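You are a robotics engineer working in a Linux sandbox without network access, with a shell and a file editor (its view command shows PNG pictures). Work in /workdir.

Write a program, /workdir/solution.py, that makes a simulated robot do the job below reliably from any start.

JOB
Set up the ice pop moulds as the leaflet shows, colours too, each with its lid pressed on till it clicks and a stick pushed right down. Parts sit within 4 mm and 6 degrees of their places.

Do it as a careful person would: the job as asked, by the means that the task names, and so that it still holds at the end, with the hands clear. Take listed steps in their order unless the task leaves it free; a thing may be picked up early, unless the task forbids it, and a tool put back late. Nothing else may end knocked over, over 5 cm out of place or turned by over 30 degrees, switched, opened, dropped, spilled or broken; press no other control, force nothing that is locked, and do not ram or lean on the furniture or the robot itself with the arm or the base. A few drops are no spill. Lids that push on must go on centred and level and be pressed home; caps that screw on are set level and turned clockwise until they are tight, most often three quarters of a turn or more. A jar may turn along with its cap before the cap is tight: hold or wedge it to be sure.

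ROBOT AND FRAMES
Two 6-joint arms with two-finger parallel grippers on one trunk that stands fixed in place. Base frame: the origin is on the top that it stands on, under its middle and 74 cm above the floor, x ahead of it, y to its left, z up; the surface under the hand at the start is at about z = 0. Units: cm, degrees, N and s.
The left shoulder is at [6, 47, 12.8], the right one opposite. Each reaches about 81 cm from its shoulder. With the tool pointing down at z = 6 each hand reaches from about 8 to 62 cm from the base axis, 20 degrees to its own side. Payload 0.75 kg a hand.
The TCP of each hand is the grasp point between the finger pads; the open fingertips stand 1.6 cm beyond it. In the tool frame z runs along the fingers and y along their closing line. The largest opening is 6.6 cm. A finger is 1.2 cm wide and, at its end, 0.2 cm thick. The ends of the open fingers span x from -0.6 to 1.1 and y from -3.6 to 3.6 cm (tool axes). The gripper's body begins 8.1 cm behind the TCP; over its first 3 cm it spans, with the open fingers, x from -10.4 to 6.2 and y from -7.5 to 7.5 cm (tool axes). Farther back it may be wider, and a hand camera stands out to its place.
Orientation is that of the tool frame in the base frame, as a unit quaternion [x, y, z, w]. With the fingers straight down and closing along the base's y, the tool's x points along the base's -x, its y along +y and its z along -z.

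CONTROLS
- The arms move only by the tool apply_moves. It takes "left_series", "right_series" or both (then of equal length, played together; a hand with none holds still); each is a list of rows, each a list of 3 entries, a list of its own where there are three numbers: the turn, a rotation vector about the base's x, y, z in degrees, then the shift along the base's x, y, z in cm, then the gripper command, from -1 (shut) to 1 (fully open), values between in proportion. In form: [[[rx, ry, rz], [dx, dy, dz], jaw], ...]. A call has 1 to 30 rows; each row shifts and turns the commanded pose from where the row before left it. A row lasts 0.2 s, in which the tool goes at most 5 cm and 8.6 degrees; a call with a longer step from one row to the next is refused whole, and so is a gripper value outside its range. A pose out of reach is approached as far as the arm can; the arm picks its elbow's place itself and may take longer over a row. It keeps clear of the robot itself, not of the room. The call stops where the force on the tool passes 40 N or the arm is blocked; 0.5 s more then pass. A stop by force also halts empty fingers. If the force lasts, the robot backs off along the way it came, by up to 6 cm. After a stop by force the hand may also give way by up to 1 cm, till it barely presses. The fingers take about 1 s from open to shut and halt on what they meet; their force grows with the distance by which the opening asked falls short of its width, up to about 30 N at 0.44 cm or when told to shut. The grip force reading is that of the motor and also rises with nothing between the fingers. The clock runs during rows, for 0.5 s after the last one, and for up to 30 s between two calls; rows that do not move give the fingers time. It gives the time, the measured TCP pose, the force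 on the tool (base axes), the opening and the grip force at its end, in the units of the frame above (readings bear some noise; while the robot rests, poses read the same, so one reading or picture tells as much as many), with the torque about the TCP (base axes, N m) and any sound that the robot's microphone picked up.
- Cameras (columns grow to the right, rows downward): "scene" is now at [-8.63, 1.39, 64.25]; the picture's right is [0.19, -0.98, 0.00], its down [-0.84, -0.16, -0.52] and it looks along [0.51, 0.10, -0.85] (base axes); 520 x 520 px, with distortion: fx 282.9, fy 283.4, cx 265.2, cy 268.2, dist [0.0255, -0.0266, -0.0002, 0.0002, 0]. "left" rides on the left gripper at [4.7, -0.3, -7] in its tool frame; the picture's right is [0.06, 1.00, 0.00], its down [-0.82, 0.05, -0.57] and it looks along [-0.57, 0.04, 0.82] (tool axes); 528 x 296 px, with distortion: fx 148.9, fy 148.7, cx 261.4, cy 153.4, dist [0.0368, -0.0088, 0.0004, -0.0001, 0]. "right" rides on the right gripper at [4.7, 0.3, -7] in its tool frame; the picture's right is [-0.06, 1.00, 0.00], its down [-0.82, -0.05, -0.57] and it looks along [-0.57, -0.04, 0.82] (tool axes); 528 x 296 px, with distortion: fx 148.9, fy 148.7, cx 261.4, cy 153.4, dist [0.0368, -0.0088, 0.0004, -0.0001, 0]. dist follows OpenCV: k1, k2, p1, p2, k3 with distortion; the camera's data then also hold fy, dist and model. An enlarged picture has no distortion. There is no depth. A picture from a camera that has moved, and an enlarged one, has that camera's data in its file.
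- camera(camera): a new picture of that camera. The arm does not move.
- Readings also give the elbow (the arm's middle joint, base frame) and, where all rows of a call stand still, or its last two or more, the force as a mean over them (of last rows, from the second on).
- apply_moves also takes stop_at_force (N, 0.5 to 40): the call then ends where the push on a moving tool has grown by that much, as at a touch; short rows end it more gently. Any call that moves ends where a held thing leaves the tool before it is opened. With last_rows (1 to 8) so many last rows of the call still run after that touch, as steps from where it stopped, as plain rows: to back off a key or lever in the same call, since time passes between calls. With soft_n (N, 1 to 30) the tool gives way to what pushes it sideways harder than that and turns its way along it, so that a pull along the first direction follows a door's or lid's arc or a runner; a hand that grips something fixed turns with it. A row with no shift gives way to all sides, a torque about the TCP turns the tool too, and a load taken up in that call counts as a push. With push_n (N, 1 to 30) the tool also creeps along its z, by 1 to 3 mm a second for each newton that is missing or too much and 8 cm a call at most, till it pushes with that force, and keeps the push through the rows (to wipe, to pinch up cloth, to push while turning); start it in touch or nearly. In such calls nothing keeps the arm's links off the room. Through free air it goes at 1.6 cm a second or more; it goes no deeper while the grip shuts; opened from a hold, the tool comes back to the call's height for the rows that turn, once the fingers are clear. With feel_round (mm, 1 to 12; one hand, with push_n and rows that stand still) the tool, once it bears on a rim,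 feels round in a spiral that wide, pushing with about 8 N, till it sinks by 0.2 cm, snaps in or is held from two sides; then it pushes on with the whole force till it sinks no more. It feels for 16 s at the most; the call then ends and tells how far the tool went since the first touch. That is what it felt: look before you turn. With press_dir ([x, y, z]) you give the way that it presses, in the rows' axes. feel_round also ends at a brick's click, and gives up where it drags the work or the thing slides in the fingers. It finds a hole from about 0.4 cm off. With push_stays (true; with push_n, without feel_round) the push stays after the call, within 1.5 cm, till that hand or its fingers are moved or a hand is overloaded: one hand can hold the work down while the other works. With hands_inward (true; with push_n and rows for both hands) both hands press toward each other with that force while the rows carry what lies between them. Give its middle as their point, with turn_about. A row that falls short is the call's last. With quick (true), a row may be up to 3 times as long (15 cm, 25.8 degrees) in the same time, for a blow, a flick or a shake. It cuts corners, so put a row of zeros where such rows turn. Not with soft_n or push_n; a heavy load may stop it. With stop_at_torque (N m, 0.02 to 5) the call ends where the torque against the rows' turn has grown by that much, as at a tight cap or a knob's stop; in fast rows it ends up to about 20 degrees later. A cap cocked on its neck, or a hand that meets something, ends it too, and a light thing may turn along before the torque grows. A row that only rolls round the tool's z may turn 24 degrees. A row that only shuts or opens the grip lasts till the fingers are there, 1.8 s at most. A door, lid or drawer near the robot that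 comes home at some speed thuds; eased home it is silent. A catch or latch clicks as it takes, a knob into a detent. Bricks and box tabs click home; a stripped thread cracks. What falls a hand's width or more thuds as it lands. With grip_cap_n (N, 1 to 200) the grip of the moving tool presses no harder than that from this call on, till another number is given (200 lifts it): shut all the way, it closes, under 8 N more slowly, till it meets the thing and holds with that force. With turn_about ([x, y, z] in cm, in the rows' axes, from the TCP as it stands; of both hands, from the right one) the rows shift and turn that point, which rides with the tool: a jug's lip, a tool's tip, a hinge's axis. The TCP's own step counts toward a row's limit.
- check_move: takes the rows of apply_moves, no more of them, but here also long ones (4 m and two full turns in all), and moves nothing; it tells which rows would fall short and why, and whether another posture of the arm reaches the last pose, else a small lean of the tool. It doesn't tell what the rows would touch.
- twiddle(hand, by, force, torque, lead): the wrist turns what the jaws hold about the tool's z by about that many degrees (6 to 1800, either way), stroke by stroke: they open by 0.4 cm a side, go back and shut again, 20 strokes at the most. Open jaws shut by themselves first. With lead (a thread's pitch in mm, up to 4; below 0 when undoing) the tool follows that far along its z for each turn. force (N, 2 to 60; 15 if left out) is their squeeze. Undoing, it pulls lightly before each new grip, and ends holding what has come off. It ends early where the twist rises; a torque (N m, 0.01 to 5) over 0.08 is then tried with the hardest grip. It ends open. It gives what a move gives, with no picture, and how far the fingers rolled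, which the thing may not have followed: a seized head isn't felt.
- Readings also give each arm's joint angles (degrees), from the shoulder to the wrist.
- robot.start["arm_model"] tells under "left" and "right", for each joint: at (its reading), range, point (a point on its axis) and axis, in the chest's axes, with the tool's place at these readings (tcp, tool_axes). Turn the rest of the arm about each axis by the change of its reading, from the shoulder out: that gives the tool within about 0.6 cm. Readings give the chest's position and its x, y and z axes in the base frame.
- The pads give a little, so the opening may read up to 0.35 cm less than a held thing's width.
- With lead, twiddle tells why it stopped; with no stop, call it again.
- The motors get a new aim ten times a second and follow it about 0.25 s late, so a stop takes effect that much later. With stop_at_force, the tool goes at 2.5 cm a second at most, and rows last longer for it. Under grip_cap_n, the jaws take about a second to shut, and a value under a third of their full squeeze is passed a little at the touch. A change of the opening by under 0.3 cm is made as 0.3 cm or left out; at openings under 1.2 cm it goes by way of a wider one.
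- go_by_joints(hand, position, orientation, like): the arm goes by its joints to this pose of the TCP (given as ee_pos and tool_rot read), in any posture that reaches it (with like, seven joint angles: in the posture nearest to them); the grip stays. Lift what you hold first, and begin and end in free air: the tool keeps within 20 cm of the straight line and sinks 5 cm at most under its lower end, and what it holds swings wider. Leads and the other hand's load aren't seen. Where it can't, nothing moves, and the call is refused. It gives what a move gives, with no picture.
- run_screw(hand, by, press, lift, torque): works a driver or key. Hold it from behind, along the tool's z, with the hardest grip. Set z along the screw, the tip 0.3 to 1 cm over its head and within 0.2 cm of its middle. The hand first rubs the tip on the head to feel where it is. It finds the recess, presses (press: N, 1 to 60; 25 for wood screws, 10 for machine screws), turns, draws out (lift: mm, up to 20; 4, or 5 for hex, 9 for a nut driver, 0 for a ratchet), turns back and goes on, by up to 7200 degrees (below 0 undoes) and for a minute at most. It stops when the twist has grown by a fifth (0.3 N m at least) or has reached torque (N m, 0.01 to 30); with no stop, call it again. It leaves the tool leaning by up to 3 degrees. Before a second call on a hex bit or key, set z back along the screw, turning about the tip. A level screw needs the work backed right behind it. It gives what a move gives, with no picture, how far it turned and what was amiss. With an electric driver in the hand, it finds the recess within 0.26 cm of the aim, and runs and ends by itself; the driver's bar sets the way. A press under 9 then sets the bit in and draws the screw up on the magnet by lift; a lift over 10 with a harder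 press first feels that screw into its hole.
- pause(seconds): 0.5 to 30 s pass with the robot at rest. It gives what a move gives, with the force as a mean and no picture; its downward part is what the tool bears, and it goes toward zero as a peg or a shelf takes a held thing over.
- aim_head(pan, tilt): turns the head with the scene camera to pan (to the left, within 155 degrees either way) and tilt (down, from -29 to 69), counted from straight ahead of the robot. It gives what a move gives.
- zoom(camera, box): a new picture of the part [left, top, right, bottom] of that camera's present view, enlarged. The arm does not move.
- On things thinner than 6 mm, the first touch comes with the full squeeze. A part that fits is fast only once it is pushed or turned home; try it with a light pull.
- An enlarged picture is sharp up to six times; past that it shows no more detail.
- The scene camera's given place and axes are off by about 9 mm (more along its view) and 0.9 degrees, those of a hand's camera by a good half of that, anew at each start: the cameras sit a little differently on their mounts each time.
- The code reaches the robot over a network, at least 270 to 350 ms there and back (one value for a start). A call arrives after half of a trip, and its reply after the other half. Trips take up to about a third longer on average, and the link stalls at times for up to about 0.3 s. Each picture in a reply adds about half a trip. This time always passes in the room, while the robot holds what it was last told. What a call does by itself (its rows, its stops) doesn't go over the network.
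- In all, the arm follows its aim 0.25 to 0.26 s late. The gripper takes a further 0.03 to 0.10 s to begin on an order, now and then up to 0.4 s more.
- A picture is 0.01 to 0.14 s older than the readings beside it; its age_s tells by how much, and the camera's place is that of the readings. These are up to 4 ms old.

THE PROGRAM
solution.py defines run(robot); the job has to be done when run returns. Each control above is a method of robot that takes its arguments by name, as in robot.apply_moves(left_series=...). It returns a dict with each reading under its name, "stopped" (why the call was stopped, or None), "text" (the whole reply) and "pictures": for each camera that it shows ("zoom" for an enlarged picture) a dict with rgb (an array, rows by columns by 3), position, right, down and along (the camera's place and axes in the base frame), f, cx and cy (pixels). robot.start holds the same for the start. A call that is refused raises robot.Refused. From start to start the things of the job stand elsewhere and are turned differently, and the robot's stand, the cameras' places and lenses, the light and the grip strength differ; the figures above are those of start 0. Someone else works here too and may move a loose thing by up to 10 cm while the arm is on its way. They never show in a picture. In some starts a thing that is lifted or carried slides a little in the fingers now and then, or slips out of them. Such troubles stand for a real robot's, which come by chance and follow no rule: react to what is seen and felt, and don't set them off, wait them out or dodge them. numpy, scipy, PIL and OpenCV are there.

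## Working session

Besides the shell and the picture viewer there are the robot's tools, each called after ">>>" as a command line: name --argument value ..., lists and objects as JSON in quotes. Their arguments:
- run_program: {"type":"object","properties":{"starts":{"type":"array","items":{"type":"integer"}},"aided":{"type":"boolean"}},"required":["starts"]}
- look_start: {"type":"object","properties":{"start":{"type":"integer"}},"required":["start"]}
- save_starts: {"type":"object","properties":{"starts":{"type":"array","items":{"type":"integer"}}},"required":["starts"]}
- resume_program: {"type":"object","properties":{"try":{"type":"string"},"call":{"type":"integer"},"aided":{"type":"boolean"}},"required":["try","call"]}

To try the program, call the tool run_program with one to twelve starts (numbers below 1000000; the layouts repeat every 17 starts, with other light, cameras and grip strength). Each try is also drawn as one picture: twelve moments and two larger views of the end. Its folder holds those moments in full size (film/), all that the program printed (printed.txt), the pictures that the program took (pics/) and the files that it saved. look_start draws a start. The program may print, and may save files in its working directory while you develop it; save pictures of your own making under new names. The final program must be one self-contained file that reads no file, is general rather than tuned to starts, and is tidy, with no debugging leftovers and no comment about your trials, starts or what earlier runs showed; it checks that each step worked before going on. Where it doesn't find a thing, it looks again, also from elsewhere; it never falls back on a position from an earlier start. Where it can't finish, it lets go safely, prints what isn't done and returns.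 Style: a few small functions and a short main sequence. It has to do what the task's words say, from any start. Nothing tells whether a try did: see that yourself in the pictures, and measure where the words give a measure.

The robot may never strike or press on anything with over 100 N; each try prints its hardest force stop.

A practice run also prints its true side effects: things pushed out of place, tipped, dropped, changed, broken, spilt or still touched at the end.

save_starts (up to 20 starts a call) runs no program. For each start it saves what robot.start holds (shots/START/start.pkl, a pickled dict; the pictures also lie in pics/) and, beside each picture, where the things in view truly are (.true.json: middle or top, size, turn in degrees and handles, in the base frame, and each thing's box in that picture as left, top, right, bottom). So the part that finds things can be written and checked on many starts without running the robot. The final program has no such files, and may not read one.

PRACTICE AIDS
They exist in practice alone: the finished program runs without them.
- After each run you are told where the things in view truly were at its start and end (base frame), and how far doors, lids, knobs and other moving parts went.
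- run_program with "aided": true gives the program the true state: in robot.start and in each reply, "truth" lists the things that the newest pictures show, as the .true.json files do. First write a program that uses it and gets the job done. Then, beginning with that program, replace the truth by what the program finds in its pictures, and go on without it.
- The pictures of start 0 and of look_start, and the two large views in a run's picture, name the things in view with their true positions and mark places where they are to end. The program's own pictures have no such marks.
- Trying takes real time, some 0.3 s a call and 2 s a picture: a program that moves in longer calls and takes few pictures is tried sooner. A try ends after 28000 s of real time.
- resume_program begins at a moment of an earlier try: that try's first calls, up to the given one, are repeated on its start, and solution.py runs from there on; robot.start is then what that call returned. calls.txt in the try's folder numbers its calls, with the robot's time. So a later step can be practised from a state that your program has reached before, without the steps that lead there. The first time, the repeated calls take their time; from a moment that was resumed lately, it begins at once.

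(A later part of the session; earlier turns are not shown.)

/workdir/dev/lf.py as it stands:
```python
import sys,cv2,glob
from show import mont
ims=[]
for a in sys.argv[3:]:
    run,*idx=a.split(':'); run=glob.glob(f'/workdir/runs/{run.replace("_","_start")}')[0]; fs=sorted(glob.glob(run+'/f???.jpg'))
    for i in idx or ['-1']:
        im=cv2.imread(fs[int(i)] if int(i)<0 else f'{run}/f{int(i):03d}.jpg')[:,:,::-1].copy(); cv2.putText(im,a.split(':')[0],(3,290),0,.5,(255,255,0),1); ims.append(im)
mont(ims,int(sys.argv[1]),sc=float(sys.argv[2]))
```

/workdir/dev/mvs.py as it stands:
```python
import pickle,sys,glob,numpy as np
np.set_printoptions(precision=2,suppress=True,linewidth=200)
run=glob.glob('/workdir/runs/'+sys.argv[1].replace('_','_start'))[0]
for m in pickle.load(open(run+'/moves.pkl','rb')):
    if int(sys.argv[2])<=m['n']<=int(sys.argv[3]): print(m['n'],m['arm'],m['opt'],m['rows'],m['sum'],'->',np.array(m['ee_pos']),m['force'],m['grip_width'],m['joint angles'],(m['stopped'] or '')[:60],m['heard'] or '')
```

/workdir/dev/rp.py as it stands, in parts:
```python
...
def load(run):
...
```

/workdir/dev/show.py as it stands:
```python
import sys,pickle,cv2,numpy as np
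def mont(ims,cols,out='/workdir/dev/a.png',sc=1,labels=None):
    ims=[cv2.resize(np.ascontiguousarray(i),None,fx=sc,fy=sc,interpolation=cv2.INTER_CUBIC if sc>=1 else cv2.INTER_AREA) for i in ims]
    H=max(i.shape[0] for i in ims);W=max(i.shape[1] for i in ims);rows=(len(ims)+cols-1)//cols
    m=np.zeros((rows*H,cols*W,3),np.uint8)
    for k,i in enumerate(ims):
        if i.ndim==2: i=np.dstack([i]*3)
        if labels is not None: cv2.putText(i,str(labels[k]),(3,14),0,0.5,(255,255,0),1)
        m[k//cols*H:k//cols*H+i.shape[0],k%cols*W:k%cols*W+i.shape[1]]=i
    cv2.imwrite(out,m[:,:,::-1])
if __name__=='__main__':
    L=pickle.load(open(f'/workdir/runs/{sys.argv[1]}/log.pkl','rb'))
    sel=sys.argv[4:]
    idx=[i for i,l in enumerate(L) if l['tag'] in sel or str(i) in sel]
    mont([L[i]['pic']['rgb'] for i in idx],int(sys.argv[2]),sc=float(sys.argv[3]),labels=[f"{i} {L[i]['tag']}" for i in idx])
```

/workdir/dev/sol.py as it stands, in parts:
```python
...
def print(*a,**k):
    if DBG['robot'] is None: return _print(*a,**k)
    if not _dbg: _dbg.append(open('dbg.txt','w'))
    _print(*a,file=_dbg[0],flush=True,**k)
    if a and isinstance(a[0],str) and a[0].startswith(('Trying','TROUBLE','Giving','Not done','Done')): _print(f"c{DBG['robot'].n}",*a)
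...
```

```bash
cd /workdir/runs/023_start244; grep -n "" dbg.txt | sed -n '/CARRY white lid/,$p' | grep -v "still there\|down " | head -90 | cut -c1-170
```

```text
162:CARRY white lid c 268 t 495.9
163:plan white lid left 0.0 1.3 0.0 green mould
164:   fit#50 c271 lidx1 ok 1.00 n 150 tries 1 [ 0.02 -0.12  0.07  0.01 -0.   -0.07]
165:   fit#51 c273 lidx1 ok 1.00 n 219 tries 1 [-0.02  0.01  0.   -0.01  0.01  0.02]
166:   width 1.27 [-0.5 -0.9  4.1] [-0.01  0.08  0.13 -0.18 -0.24 -0.03]
167:   !! c 279 stopped in row 6 (left hand): the held thing left the tool; the commanded pose is now the measured one None
168:Trying again: the left arm was stopped: stopped in row 6 (left hand): the held thing left the tool; the commanded pose is now the measured one.
169:   group blue holder [ 0.17 -0.02  0.01  0.01 -0.02 -0.23]
170:   group wood row [ 0.01  0.04  0.    0.    0.   -0.01]
183:   stock {'holder': 1, 'leaflet': 1, 'stand': 1, 'mould': 6, 'lid': 6, 'rack': 1, 'stick': 6} missing []
184:CARRY white lid c 303 t 538.5
185:plan white lid left 0.0 1.3 0.0 green mould
186:   fit#52 c306 lidx1 ok 1.00 n 148 tries 1 [-0.02 -0.05  0.47  0.1  -0.04 -0.08]
187:   fit#53 c308 lidx1 ok 1.00 n 216 tries 1 [-0.01  0.    0.04 -0.01  0.01  0.02]
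188:   width 1.74 [ 0.1 -0.7  6.5] [ 0.03  0.04  0.1  -0.03  0.06  0.14]
189:Trying again: the fingers missed the white lid.
190:   group blue holder [ 0.17 -0.02  0.01  0.   -0.   -0.24]
191:   group wood row [ 0.01  0.04  0.   -0.    0.    0.01]
204:   stock {'holder': 1, 'leaflet': 1, 'stand': 1, 'mould': 6, 'lid': 6, 'rack': 1, 'stick': 6} missing []
205:CARRY white lid c 334 t 583.0
206:plan white lid left 0.0 1.3 0.0 green mould
207:   fit#54 c336 lidx1 ok 1.00 n 169 tries 1 [ 0.12 -0.04  0.03  0.02 -0.02 -0.69]
208:   fit#55 c338 lidx1 ok 0.99 n 236 tries 1 [-0.01  0.    0.02  0.01 -0.03  0.  ]
209:   width 1.74 [-0.6 -0.5  4.4] [ 0.01  0.05  0.15  0.02  0.15 -0.02]
210:Trying again: the fingers missed the white lid.
211:   group blue holder [ 0.16 -0.02  0.01  0.   -0.   -0.23]
212:   group wood row [ 0.01  0.02  0.    0.    0.   -0.41]
225:   stock {'holder': 1, 'leaflet': 1, 'stand': 1, 'mould': 6, 'lid': 6, 'rack': 1, 'stick': 6} missing []
226:CARRY white lid c 362 t 620.4
227:plan white lid left 0.04 1.3 0.04 green mould
228:   fit#56 c365 lidx1 ok 1.00 n 182 tries 1 [ 0.14 -0.06  0.03 -0.01  0.03 -0.07]
229:   fit#57 c367 lidx1 ok 1.00 n 252 tries 1 [ 0.02  0.01  0.04 -0.14  0.02 -0.05]
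230:   width 1.27 [ 0.2 -1.7  2.8] [-0.01 -0.01  0.19  0.3  -0.08  0.27]
231:   !! c 372 stopped in row 1 (left hand): the held thing left the tool; the commanded pose is now the measured one None
232:Trying again: the left arm was stopped: stopped in row 1 (left hand): the held thing left the tool; the commanded pose is now the measured one.
233:   group blue holder [ 0.17 -0.02  0.01  0.   -0.   -0.24]
234:   group wood row [ 0.01  0.04  0.   -0.    0.    0.01]
247:   stock {'holder': 1, 'leaflet': 1, 'stand': 1, 'mould': 6, 'lid': 6, 'rack': 1, 'stick': 6} missing []
248:CARRY white lid c 397 t 668.8
249:plan white lid left 0.04 1.3 0.04 green mould
250:   fit#58 c400 lidx1 ok 1.00 n 194 tries 1 [-0.09  0.12 -0.02 -0.04  0.    0.01]
251:   fit#59 c402 lidx1 ok 1.00 n 261 tries 1 [-0.01  0.02  0.01 -0.12  0.05 -0.05]
252:   width 1.27 [-1.3  1.1  2. ] [ 0.14 -0.03  0.21 -0.1   0.12  0.01]
253:   fit#60 c409 holderx8 ok 0.96 n 340 tries 1 [-0.05 -0.13  0.02  0.17  0.07 -0.41]
254:   fit#61 c409 lidx1 ok 1.00 n 120 tries 1 [-0.05  0.03  0.02 -0.11  0.11  0.21]
255:   fit#62 c411 holderx8 ok 0.97 n 291 tries 1 [ 0.01  0.01 -0.02 -0.05  0.07 -0.  ]
256:   fit#63 c411 lidx1 ok 1.00 n 118 tries 1 [-0.    0.03 -0.   -0.1   0.    0.21]
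257:   over [ 0.01 -0.07  1.24  0.25  0.02  0.13]
258:   press 8 [ 0.05  0.12  0.12  0.36 -0.23 -0.47] [-1.3  0.6  9.1] 
259:   !! c 415  snap
260:   press 14 [ 0.04  0.07  0.02  0.42 -0.13 -0.32] [-3.3  3.6 16.2] snap
261:   fit#64 c419 holderx8 ok 0.76 n 349 tries 1 [ 0.04 -0.04  0.13 -0.43 -0.16  0.11]
262:   fit#65 c419 lidx1 ok 1.00 n 160 tries 1 [ 0.04 -0.2  -0.01  0.11 -0.13 -0.4 ]
263:   inspect True [ 0.04 -0.2  -0.01  0.11 -0.13 -0.4 ]
264:CARRY white lid c 419 t 718.7
265:plan white lid left 0.16 1.3 0.16 pink mould
266:   fit#66 c421 lidx1 ok 0.99 n 171 tries 1 [ 0.14 -0.1   0.02 -0.04 -0.01 -0.04]
267:   fit#67 c423 lidx1 ok 1.00 n 247 tries 1 [ 0.01  0.02  0.05 -0.14  0.08 -0.  ]
268:   width 1.27 [0.2 0.2 2.9] [-0.04  0.06  0.13 -0.11 -0.18  0.03]
269:   fit#68 c431 holderx9 ok 0.93 n 381 tries 1 [-0.04  0.03 -0.08 -0.44  0.05  0.22]
270:   fit#69 c431 lidx1 ok 1.00 n 124 tries 1 [-0.12  0.03  0.02 -0.04  0.05  0.14]
271:   fit#70 c433 holderx9 ok 0.89 n 335 tries 1 [ 0.    0.   -0.07 -0.15  0.02 -0.01]
272:   fit#71 c433 lidx1 ok 1.00 n 125 tries 1 [ 0.    0.03 -0.   -0.06 -0.03  0.15]
273:   over [ 0.   -0.11  1.03 -0.24  0.04  0.15]
274:   press 8 [-0.03  0.24  0.22  0.73 -0.1   0.09] [-2.   0.1 10. ] 
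275:   press 14 [-0.03  0.34  0.21  1.07 -0.16 -0.1 ] [-2.  0. 14.] 
276:   !! c 438  snap
277:   press 20 [ 0.    0.31  0.1   1.34 -0.16  0.02] [-4.7  2.1 21. ] snap
278:   fit#72 c442 holderx9 ok 0.77 n 408 tries 1 [-0.02  0.03  0.04  0.13  0.02  0.01]
279:   fit#73 c442 lidx1 ok 1.00 n 158 tries 1 [ 0.05 -0.03  0.08  0.01  0.2   0.05]
280:   inspect True [ 0.05 -0.03  0.08  0.01  0.2   0.05]
281:CARRY white lid c 442 t 763.5
282:plan white lid left 0.36 1.3 0.36 pink mould
283:   fit#74 c444 lidx1 ok 1.00 n 173 tries 1 [ 0.11 -0.08 -0.09  0.19 -0.1  -0.34]
284:   fit#75 c446 lidx1 ok 0.99 n 249 tries 1 [ 0.01  0.06  0.05 -0.4   0.24  0.07]
285:   width 1.74 [ 0.4 -0.4  5.4] [ 0.03  0.11  0.09 -0.23 -0.08 -0.25]
286:Trying again: the fingers missed the white lid.
287:   group blue holder [ 0.08 -0.12  0.02  0.   -0.09  0.18]
288:   group wood row [ 0.01  0.02  0.    0.    0.   -0.23]
299:   stock {'holder': 1, 'leaflet': 1, 'stand': 1, 'mould': 6, 'lid': 6, 'rack': 1, 'stick': 6} missing []
300:CARRY white lid c 468 t 793.0
301:plan white lid left 0.57 1.3 0.36 pink mould
302:   fit#76 c471 lidx1 ok 1.00 n 137 tries 1 [ 0.05 -0.17  0.   -0.04  0.   -2.42]
303:   fit#77 c473 lidx1 ok 0.97 n 206 tries 1 [-0.02 -0.01  0.02 -0.05 -0.08 -0.11]
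304:   width 0.0 [-0.2  1.3  3.8] [ 0.12  0.16 -0.2   0.33 -0.36  0.09]
305:Trying again: the fingers missed the white lid.
306:   group blue holder [ 0.08 -0.12  0.02  0.   -0.09  0.17]
307:   group wood row [ 0.01  0.02  0.    0.    0.   -0.32]
318:   stock {'holder': 1, 'leaflet': 1, 'stand': 1, 'mould': 6, 'lid': 6, 'rack': 1, 'stick': 6} missing []
319:CARRY white lid c 498 t 838.5
```

```bash
cd /workdir/runs/023_start247; grep -n "" dbg.txt | sed -n '/CARRY pink mould/,$p' | grep -v "still there\|down \|group\|stock" | head -120 | cut -c1-150
```

```text
61:CARRY pink mould c 108 t 207.7
62:plan pink mould left 0.18 2.6 0.16 blue holder
63:   fit#15 c111 mouldx1 ok 1.00 n 206 tries 1 [-0.06 -0.03 -0.02  0.08  0.01  0.27]
64:   fit#16 c113 mouldx1 ok 1.00 n 250 tries 1 [ 0.01  0.01 -0.03  0.05 -0.    0.03]
65:   width 2.45 [-0.5  0.6  3.2] [-0.05 -0.18  0.16  0.22  0.01 -0.08]
66:   fit#17 c120 mouldx1 ok 0.98 n 213 tries 1 [-0.04  0.01  0.01 -1.24 -0.02  0.11]
67:   fit#18 c122 holderx3 ok 0.98 n 188 tries 1 [ 0.04 -0.03 -0.02 -0.01 -0.02 -0.05]
68:   fit#19 c124 holderx3 ok 0.98 n 177 tries 1 [ 0.02  0.02 -0.01 -0.02 -0.01 -0.01]
69:   over [ 0.09 -0.03  5.17  0.19 -0.18 -0.17]
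72:   !! c 128 stopped in row 1 (left hand): the held thing left the tool; the commanded pose is now the measured one None
74:   home [-0.01  0.12 -0.29  0.26  0.1   0.02]
75:Trying again: the pink mould has slipped out of the fingers.
95:CARRY pink mould c 198 t 350.9
96:plan pink mould left 0.55 2.6 0.16 blue holder
97:   fit#20 c203 mouldx1 ok 0.97 n 182 tries 1 [-0.12 -0.05 -0.06  0.24  0.1   0.05]
98:   fit#21 c205 mouldx1 ok 0.96 n 224 tries 1 [-0.01  0.03  0.01  0.09  0.02 -0.07]
99:   width 2.45 [0.9 0.5 2.3] [-0.01  0.11  0.11  0.13 -0.48  0.08]
100:   fit#22 c212 mouldx1 ok 0.92 n 210 tries 1 [ 0.05  0.04  0.01  0.82  0.11 -0.48]
101:   fit#23 c214 holderx3 ok 0.93 n 111 tries 1 [-0.1   0.1  -0.01 -0.01 -0.    0.03]
102:   fit#24 c216 holderx3 ok 0.92 n 107 tries 1 [ 0.02  0.02 -0.02 -0.01 -0.01 -0.02]
103:   over [ 0.03  0.05  4.84 -0.11  0.11  0.28]
106:   !! c 220 stopped in row 4 (left hand): the force on the tool changed by as much as was asked; the commanded pose now li None
107:   !! c 221 stopped in row 3 (left hand): the force on the tool changed by as much as was asked; the commanded pose now li None
109:   home [-0.1   0.1   1.76  0.54  0.17  0.03]
110:   fit#25 c227 mouldx1 FAILED 0.39 n 68 tries 11 [ 0.  0.  0. -0. -0. -0.]
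111:   fit#26 c227 mouldx1 FAILED 0.49 n 86 tries 11 [ 0.  0.  0. -0. -0. -0.]
112:Trying again: the pink mould is not in the fingers as it was.
113:   fit#27 c232 mouldx1 FAILED 0.43 n 77 tries 11 [ 0. -0. -0.  0. -0. -0.]
114:   fit#28 c232 mouldx1 FAILED 0.50 n 82 tries 11 [ 0. -0. -0.  0. -0. -0.]
135:CARRY pink mould c 303 t 536.0
136:plan pink mould right 5.51 4.5 4.24 blue holder
137:   fit#29 c306 mouldx1 ok 0.92 n 190 tries 1 [-0.01  0.16 -0.02 -0.03  0.08  0.11]
138:   fit#30 c308 mouldx1 ok 0.98 n 255 tries 1 [-0.02 -0.08  0.04  0.15 -0.08 -0.01]
139:   width 4.4 [ 1.2  1.7 -0.5] [-0.04  0.27 -0.02 -0.65 -0.02 -0.03]
140:   fit#31 c317 mouldx1 ok 0.93 n 279 tries 1 [-0.19  0.03 -0.07  1.9   0.62 -1.04]
141:   fit#32 c319 holderx3 ok 0.89 n 73 tries 1 [ 0.1   0.18 -0.02 -0.09 -0.06 -0.4 ]
142:   fit#33 c321 holderx3 ok 0.89 n 79 tries 1 [ 0.03  0.   -0.   -0.04 -0.03 -0.24]
143:   over [ 0.04  0.14  4.71  0.44 -0.32 -0.29]
144:   !! c 326 stopped in row 4 (right hand): the force on the tool changed by as much as was asked; the commanded pose now l None
145:   !! c 327 stopped in row 2 (right hand): the force on the tool changed by as much as was asked; the commanded pose now l None
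147:   fit#34 c330 mouldx1 ok 0.76 n 149 tries 3 [-1.16  0.05 -0.69  0.95 -1.52 -2.17]
148:   fit#35 c332 holderx3 ok 0.90 n 106 tries 1 [ 0.02 -0.19 -0.01  0.07  0.12  0.42]
149:   fit#36 c334 holderx3 ok 0.84 n 134 tries 1 [ 0.   -0.01  0.01  0.05  0.05  0.06]
150:   over [-0.15  0.04  5.51 -0.1   0.37 -0.11]
151:   !! c 339 stopped in row 5 (right hand): the force on the tool changed by as much as was asked; the commanded pose now l None
152:   !! c 340 stopped in row 5 (right hand): the force on the tool changed by as much as was asked; the commanded pose now l None
154:   fit#37 c343 mouldx1 ok 0.86 n 173 tries 3 [-1.23  0.05 -1.52  0.53 -0.4  -1.38]
155:   fit#38 c345 holderx3 ok 0.87 n 164 tries 1 [-0.01 -0.02 -0.02 -0.02 -0.01 -0.18]
156:   fit#39 c347 holderx3 ok 0.87 n 167 tries 1 [-0.02 -0.01 -0.01 -0.    0.01 -0.01]
157:   over [-0.11  0.02  5.12 -0.19  0.31 -0.08]
158:   !! c 352 stopped in row 3 (right hand): the force on the tool changed by as much as was asked; the commanded pose now l None
159:   !! c 353 stopped in row 7 (right hand): the force on the tool changed by as much as was asked; the commanded pose now l None
161:   fit#40 c356 mouldx1 ok 0.85 n 169 tries 3 [-1.29  0.03 -1.37  0.4  -1.55 -0.91]
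162:   fit#41 c358 holderx3 ok 0.88 n 161 tries 1 [-0.   -0.04  0.02 -0.04  0.1   0.02]
163:   fit#42 c360 holderx3 ok 0.86 n 158 tries 1 [-0.06 -0.05  0.03 -0.04  0.05  0.48]
164:   !! c 363 stopped in row 5 (right hand): the force on the tool passed its limit at 40 N (the readings are from after the None
165:Trying again: the right arm was stopped: stopped in row 5 (right hand): the force on the tool passed its limit at 40 N (the readings are from afte
166:   fit#43 c368 mouldx1 ok 0.86 n 171 tries 1 [-0.15 -0.   -0.17  0.5   0.56 -0.02]
186:CARRY pink mould c 437 t 753.1
187:plan pink mould left 0.22 2.6 0.16 blue holder
188:   fit#44 c441 mouldx1 ok 1.00 n 154 tries 1 [ 0.54 -0.36 -0.13 -0.15 -0.26  0.09]
189:   fit#45 c443 mouldx1 ok 1.00 n 218 tries 1 [ 0.02  0.01  0.02 -0.08 -0.18  0.08]
190:   !! c 444 stopped in row 4 (left hand): the force on the tool changed by as much as was asked; the commanded pose now li None
191:   !! c 445 stopped in row 2 (left hand): the force on the tool changed by as much as was asked; the commanded pose now li None
192:Trying again: the fingers met something on their way to the pink mould.
212:CARRY pink mould c 509 t 864.3
213:plan pink mould left 0.75 2.6 0.37 blue holder
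214:   fit#46 c514 mouldx1 ok 1.00 n 168 tries 1 [ 0.01 -0.14 -0.01  0.   -0.02  0.03]
215:   fit#47 c516 mouldx1 ok 1.00 n 243 tries 1 [-0.06 -0.    0.02 -0.    0.45 -0.14]
216:   width 2.45 [ 1.5 -2.3  0.1] [-0.05 -0.03  0.26  0.2   0.05  0.13]
217:   fit#48 c524 mouldx1 ok 0.94 n 217 tries 1 [ 0.24 -0.    0.   -2.1   0.22 -0.21]
218:   fit#49 c526 holderx3 ok 0.94 n 86 tries 1 [-0.1   0.09  0.02 -0.02 -0.03 -0.08]
219:   fit#50 c528 holderx3 ok 0.93 n 80 tries 1 [ 0.01  0.   -0.04 -0.01 -0.02 -0.16]
220:   over [ 0.   -0.07  4.94 -0.19  0.09 -0.34]
223:   !! c 532 stopped in row 5 (left hand): the force on the tool changed by as much as was asked; the commanded pose now li None
224:   !! c 533 stopped in row 4 (left hand): the force on the tool changed by as much as was asked; the commanded pose now li None
226:   home [ 0.03  0.39  1.99  0.84 -0.06 -0.33]
227:   fit#51 c539 mouldx1 FAILED 0.36 n 61 tries 11 [-0.  0.  0. -0.  0.  0.]
228:   fit#52 c539 mouldx1 FAILED 0.38 n 62 tries 11 [-0.  0.  0. -0.  0.  0.]
229:Trying again: the pink mould is not in the fingers as it was.
230:   fit#53 c545 mouldx1 FAILED 0.29 n 73 tries 11 [-0.  0. -0.  0. -0. -0.]
231:   fit#54 c545 mouldx1 FAILED 0.31 n 47 tries 11 [-0.  0. -0.  0. -0. -0.]
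252:Trying again: no hand can bring the pink mould to its place.
272:Trying again: no hand can bring the pink mould to its place.
273:Not done: 5 of 6 moulds, 6 of 6 lids, 6 of 6 sticks.
274:TROUBLE too many recoveries
275:cpu 58.945306736000006
```

```bash
cd /workdir/dev; python3 mvs.py 023_244 277 280 | cut -c1-200;python3 mvs.py 023_244 370 373 | cut -c1-200; python3 mvs.py 023_247 129 134 | cut -c1-200; python3 lf.py 3 1 023_244:52 023_244:53 023_244:55 023_244:75 023_244:76 023_244:77
```

```text
277 left {} 6 [ 0.05 -0.11  4.97] -> [14.35 -5.61  6.32] [1.0, -1.6, -2.0] 1.27 [80.3, 39.5, 0.0, 61.8, 2.0, 78.2, 148.6]  
278 left {} 1 [-0.53 -0.15  0.85] -> [14.27 -5.81  7.45] [0.4, -4.0, -0.9] 1.27 [80.3, 38.3, 0.0, 61.8, 2.3, 78.1, 148.7]  
279 left {} 30 [16.49 20.36  6.26] -> [16.68 -4.15 13.8 ] [0.4, 1.4, -0.3] 0.0 [77.3, 33.7, 0.0, 57.6, 2.4, 86.9, 130.3] stopped in row 6 (left hand): the held thing left the tool;  
370 left {'grip_cap_n': 200} 3 [0 0 0] -> [30.41 -5.14  3.25] [0.2, -1.7, 2.8] 1.27 [63.0, 47.6, 0.0, 53.2, 5.9, 73.8, -44.9]  
371 left {} 6 [ 0.05 -0.06  5.04] -> [30.33 -4.92  6.32] [-0.4, -1.2, -1.4] 1.27 [62.9, 46.6, 0.0, 49.1, 5.7, 79.9, -44.3]  
372 left {} 1 [-0.06 -0.22  0.94] -> [30.42 -5.21  7.58] [-1.8, 2.5, -1.2] 0.0 [62.9, 45.9, 0.0, 47.9, 5.9, 80.5, -44.3] stopped in row 1 (left hand): the held thing left the tool;  
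129 left {'stop_at_force': 9} 4 [ 0.04 -0.12 -1.84] -> [30.27  9.71  8.97] [1.3, -0.3, 1.3] 0.0 [61.5, 18.9, 0.0, 91.9, -11.0, 66.8, 91.8]  
130 left {'push_n': 2, 'press_dir': [0, 0, -1]} 8 [0 0 0] -> [30.24  9.68  7.92] [0.9, -0.9, 1.9] 0.0 [61.5, 19.7, 0.0, 92.9, -11.1, 65.1, 92.2]  
131 left {'push_n': 1, 'press_dir': [0, 0, -1]} 9 [0 0 0] -> [30.26  9.78  7.78] [0.6, -0.7, -0.5] 0.0 [61.5, 19.8, 0.0, 93.0, -11.3, 65.2, 92.7]  
132 left {} 11 [0.05 0.04 8.24] -> [30.23 10.04 14.78] [0.6, 1.3, -1.6] 0.0 [61.5, 15.8, 0.0, 85.1, -10.7, 77.4, 90.3]  
133 left {} 8 [-6.54 11.68  1.14] -> [23.88 21.4  17.51] [0.8, -1.8, 1.7] 0.0 [61.7, -9.6, 0.0, 111.6, -10.7, 76.0, 90.6]  
```

View /workdir/dev/a.png

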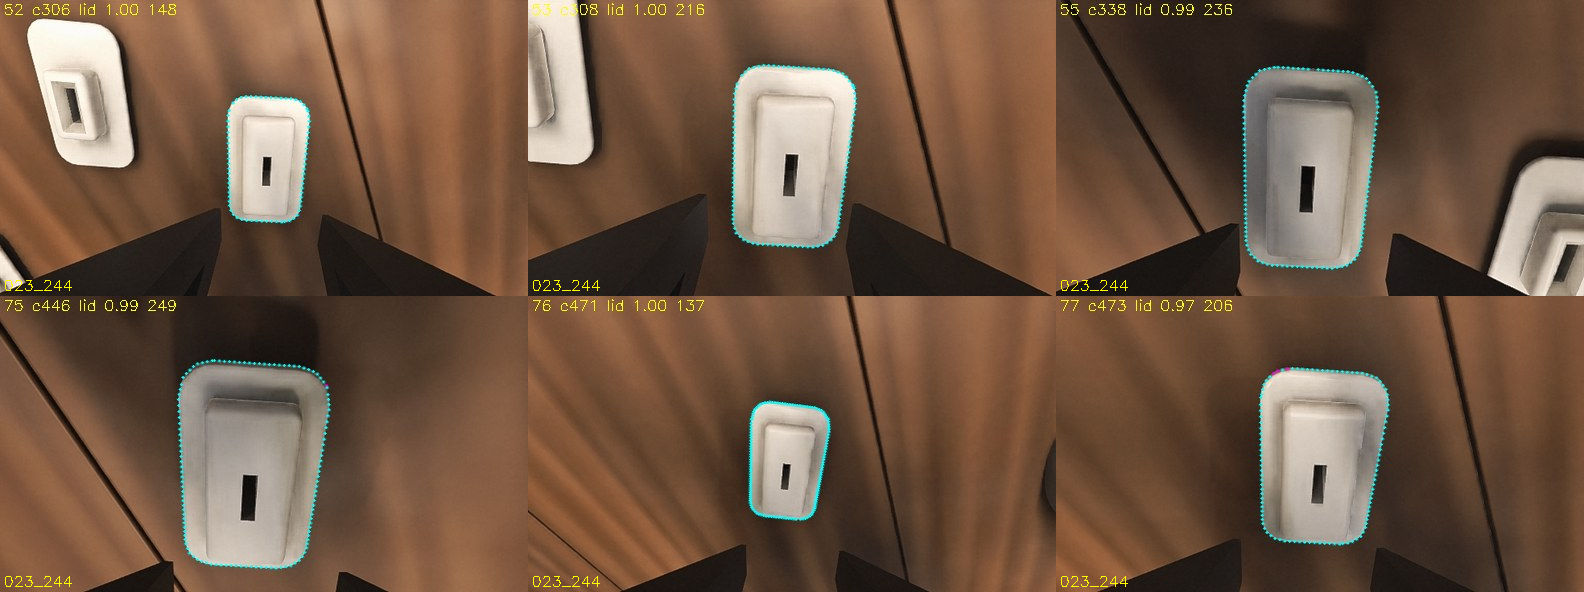

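```bash
cd /workdir/dev; python3 - <<'EOF'
import pickle
s=pickle.load(open('/workdir/shots/0/start.pkl','rb'))
print(s['arm_model']['left']['range'],s['arm_model']['right']['range'])
L=pickle.load(open('/workdir/runs/023_start244/log.pkl','rb'))
l=[x for x in L if x['n']==306][0]; print([t for t in l['truth'] if 'lid' in t['name']][:3])
EOF
sed -n 1,12p ../src/a_geom.py >/dev/null; cat show.py
```

```text
[[-175.0, 175.0], [-104.0, 70.0], [0.0, 0.0], [2.0, 178.0], [-175.0, 175.0], [-105.0, 126.0], [-175.0, 175.0]] [[-175.0, 175.0], [-104.0, 70.0], [0.0, 0.0], [2.0, 178.0], [-175.0, 175.0], [-105.0, 126.0], [-175.0, 175.0]]
[{'name': 'mould lid', 'centre': [15.4, -4.9, 1.1], 'size': [4.7, 2.9, 2.1], 'yaw': 65.0, 'tilt': 180, 'foot_top_z': [0.0, 2.1]}, {'name': 'mould lid', 'centre': [20.8, -9.5, 1.1], 'size': [4.7, 2.9, 2.1], 'yaw': -116.0, 'tilt': 0, 'foot_top_z': [0.0, 2.1]}]
import sys,pickle,cv2,numpy as np
def mont(ims,cols,out='/workdir/dev/a.png',sc=1,labels=None):
    ims=[cv2.resize(np.ascontiguousarray(i),None,fx=sc,fy=sc,interpolation=cv2.INTER_CUBIC if sc>=1 else cv2.INTER_AREA) for i in ims]
    H=max(i.shape[0] for i in ims);W=max(i.shape[1] for i in ims);rows=(len(ims)+cols-1)//cols
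    m=np.zeros((rows*H,cols*W,3),np.uint8)
    for k,i in enumerate(ims):
        if i.ndim==2: i=np.dstack([i]*3)
        if labels is not None: cv2.putText(i,str(labels[k]),(3,14),0,0.5,(255,255,0),1)
        m[k//cols*H:k//cols*H+i.shape[0],k%cols*W:k%cols*W+i.shape[1]]=i
    cv2.imwrite(out,m[:,:,::-1])
if __name__=='__main__':
    L=pickle.load(open(f'/workdir/runs/{sys.argv[1]}/log.pkl','rb'))
    sel=sys.argv[4:]
    idx=[i for i,l in enumerate(L) if l['tag'] in sel or str(i) in sel]
    mont([L[i]['pic']['rgb'] for i in idx],int(sys.argv[2]),sc=float(sys.argv[3]),labels=[f"{i} {L[i]['tag']}" for i in idx])
```

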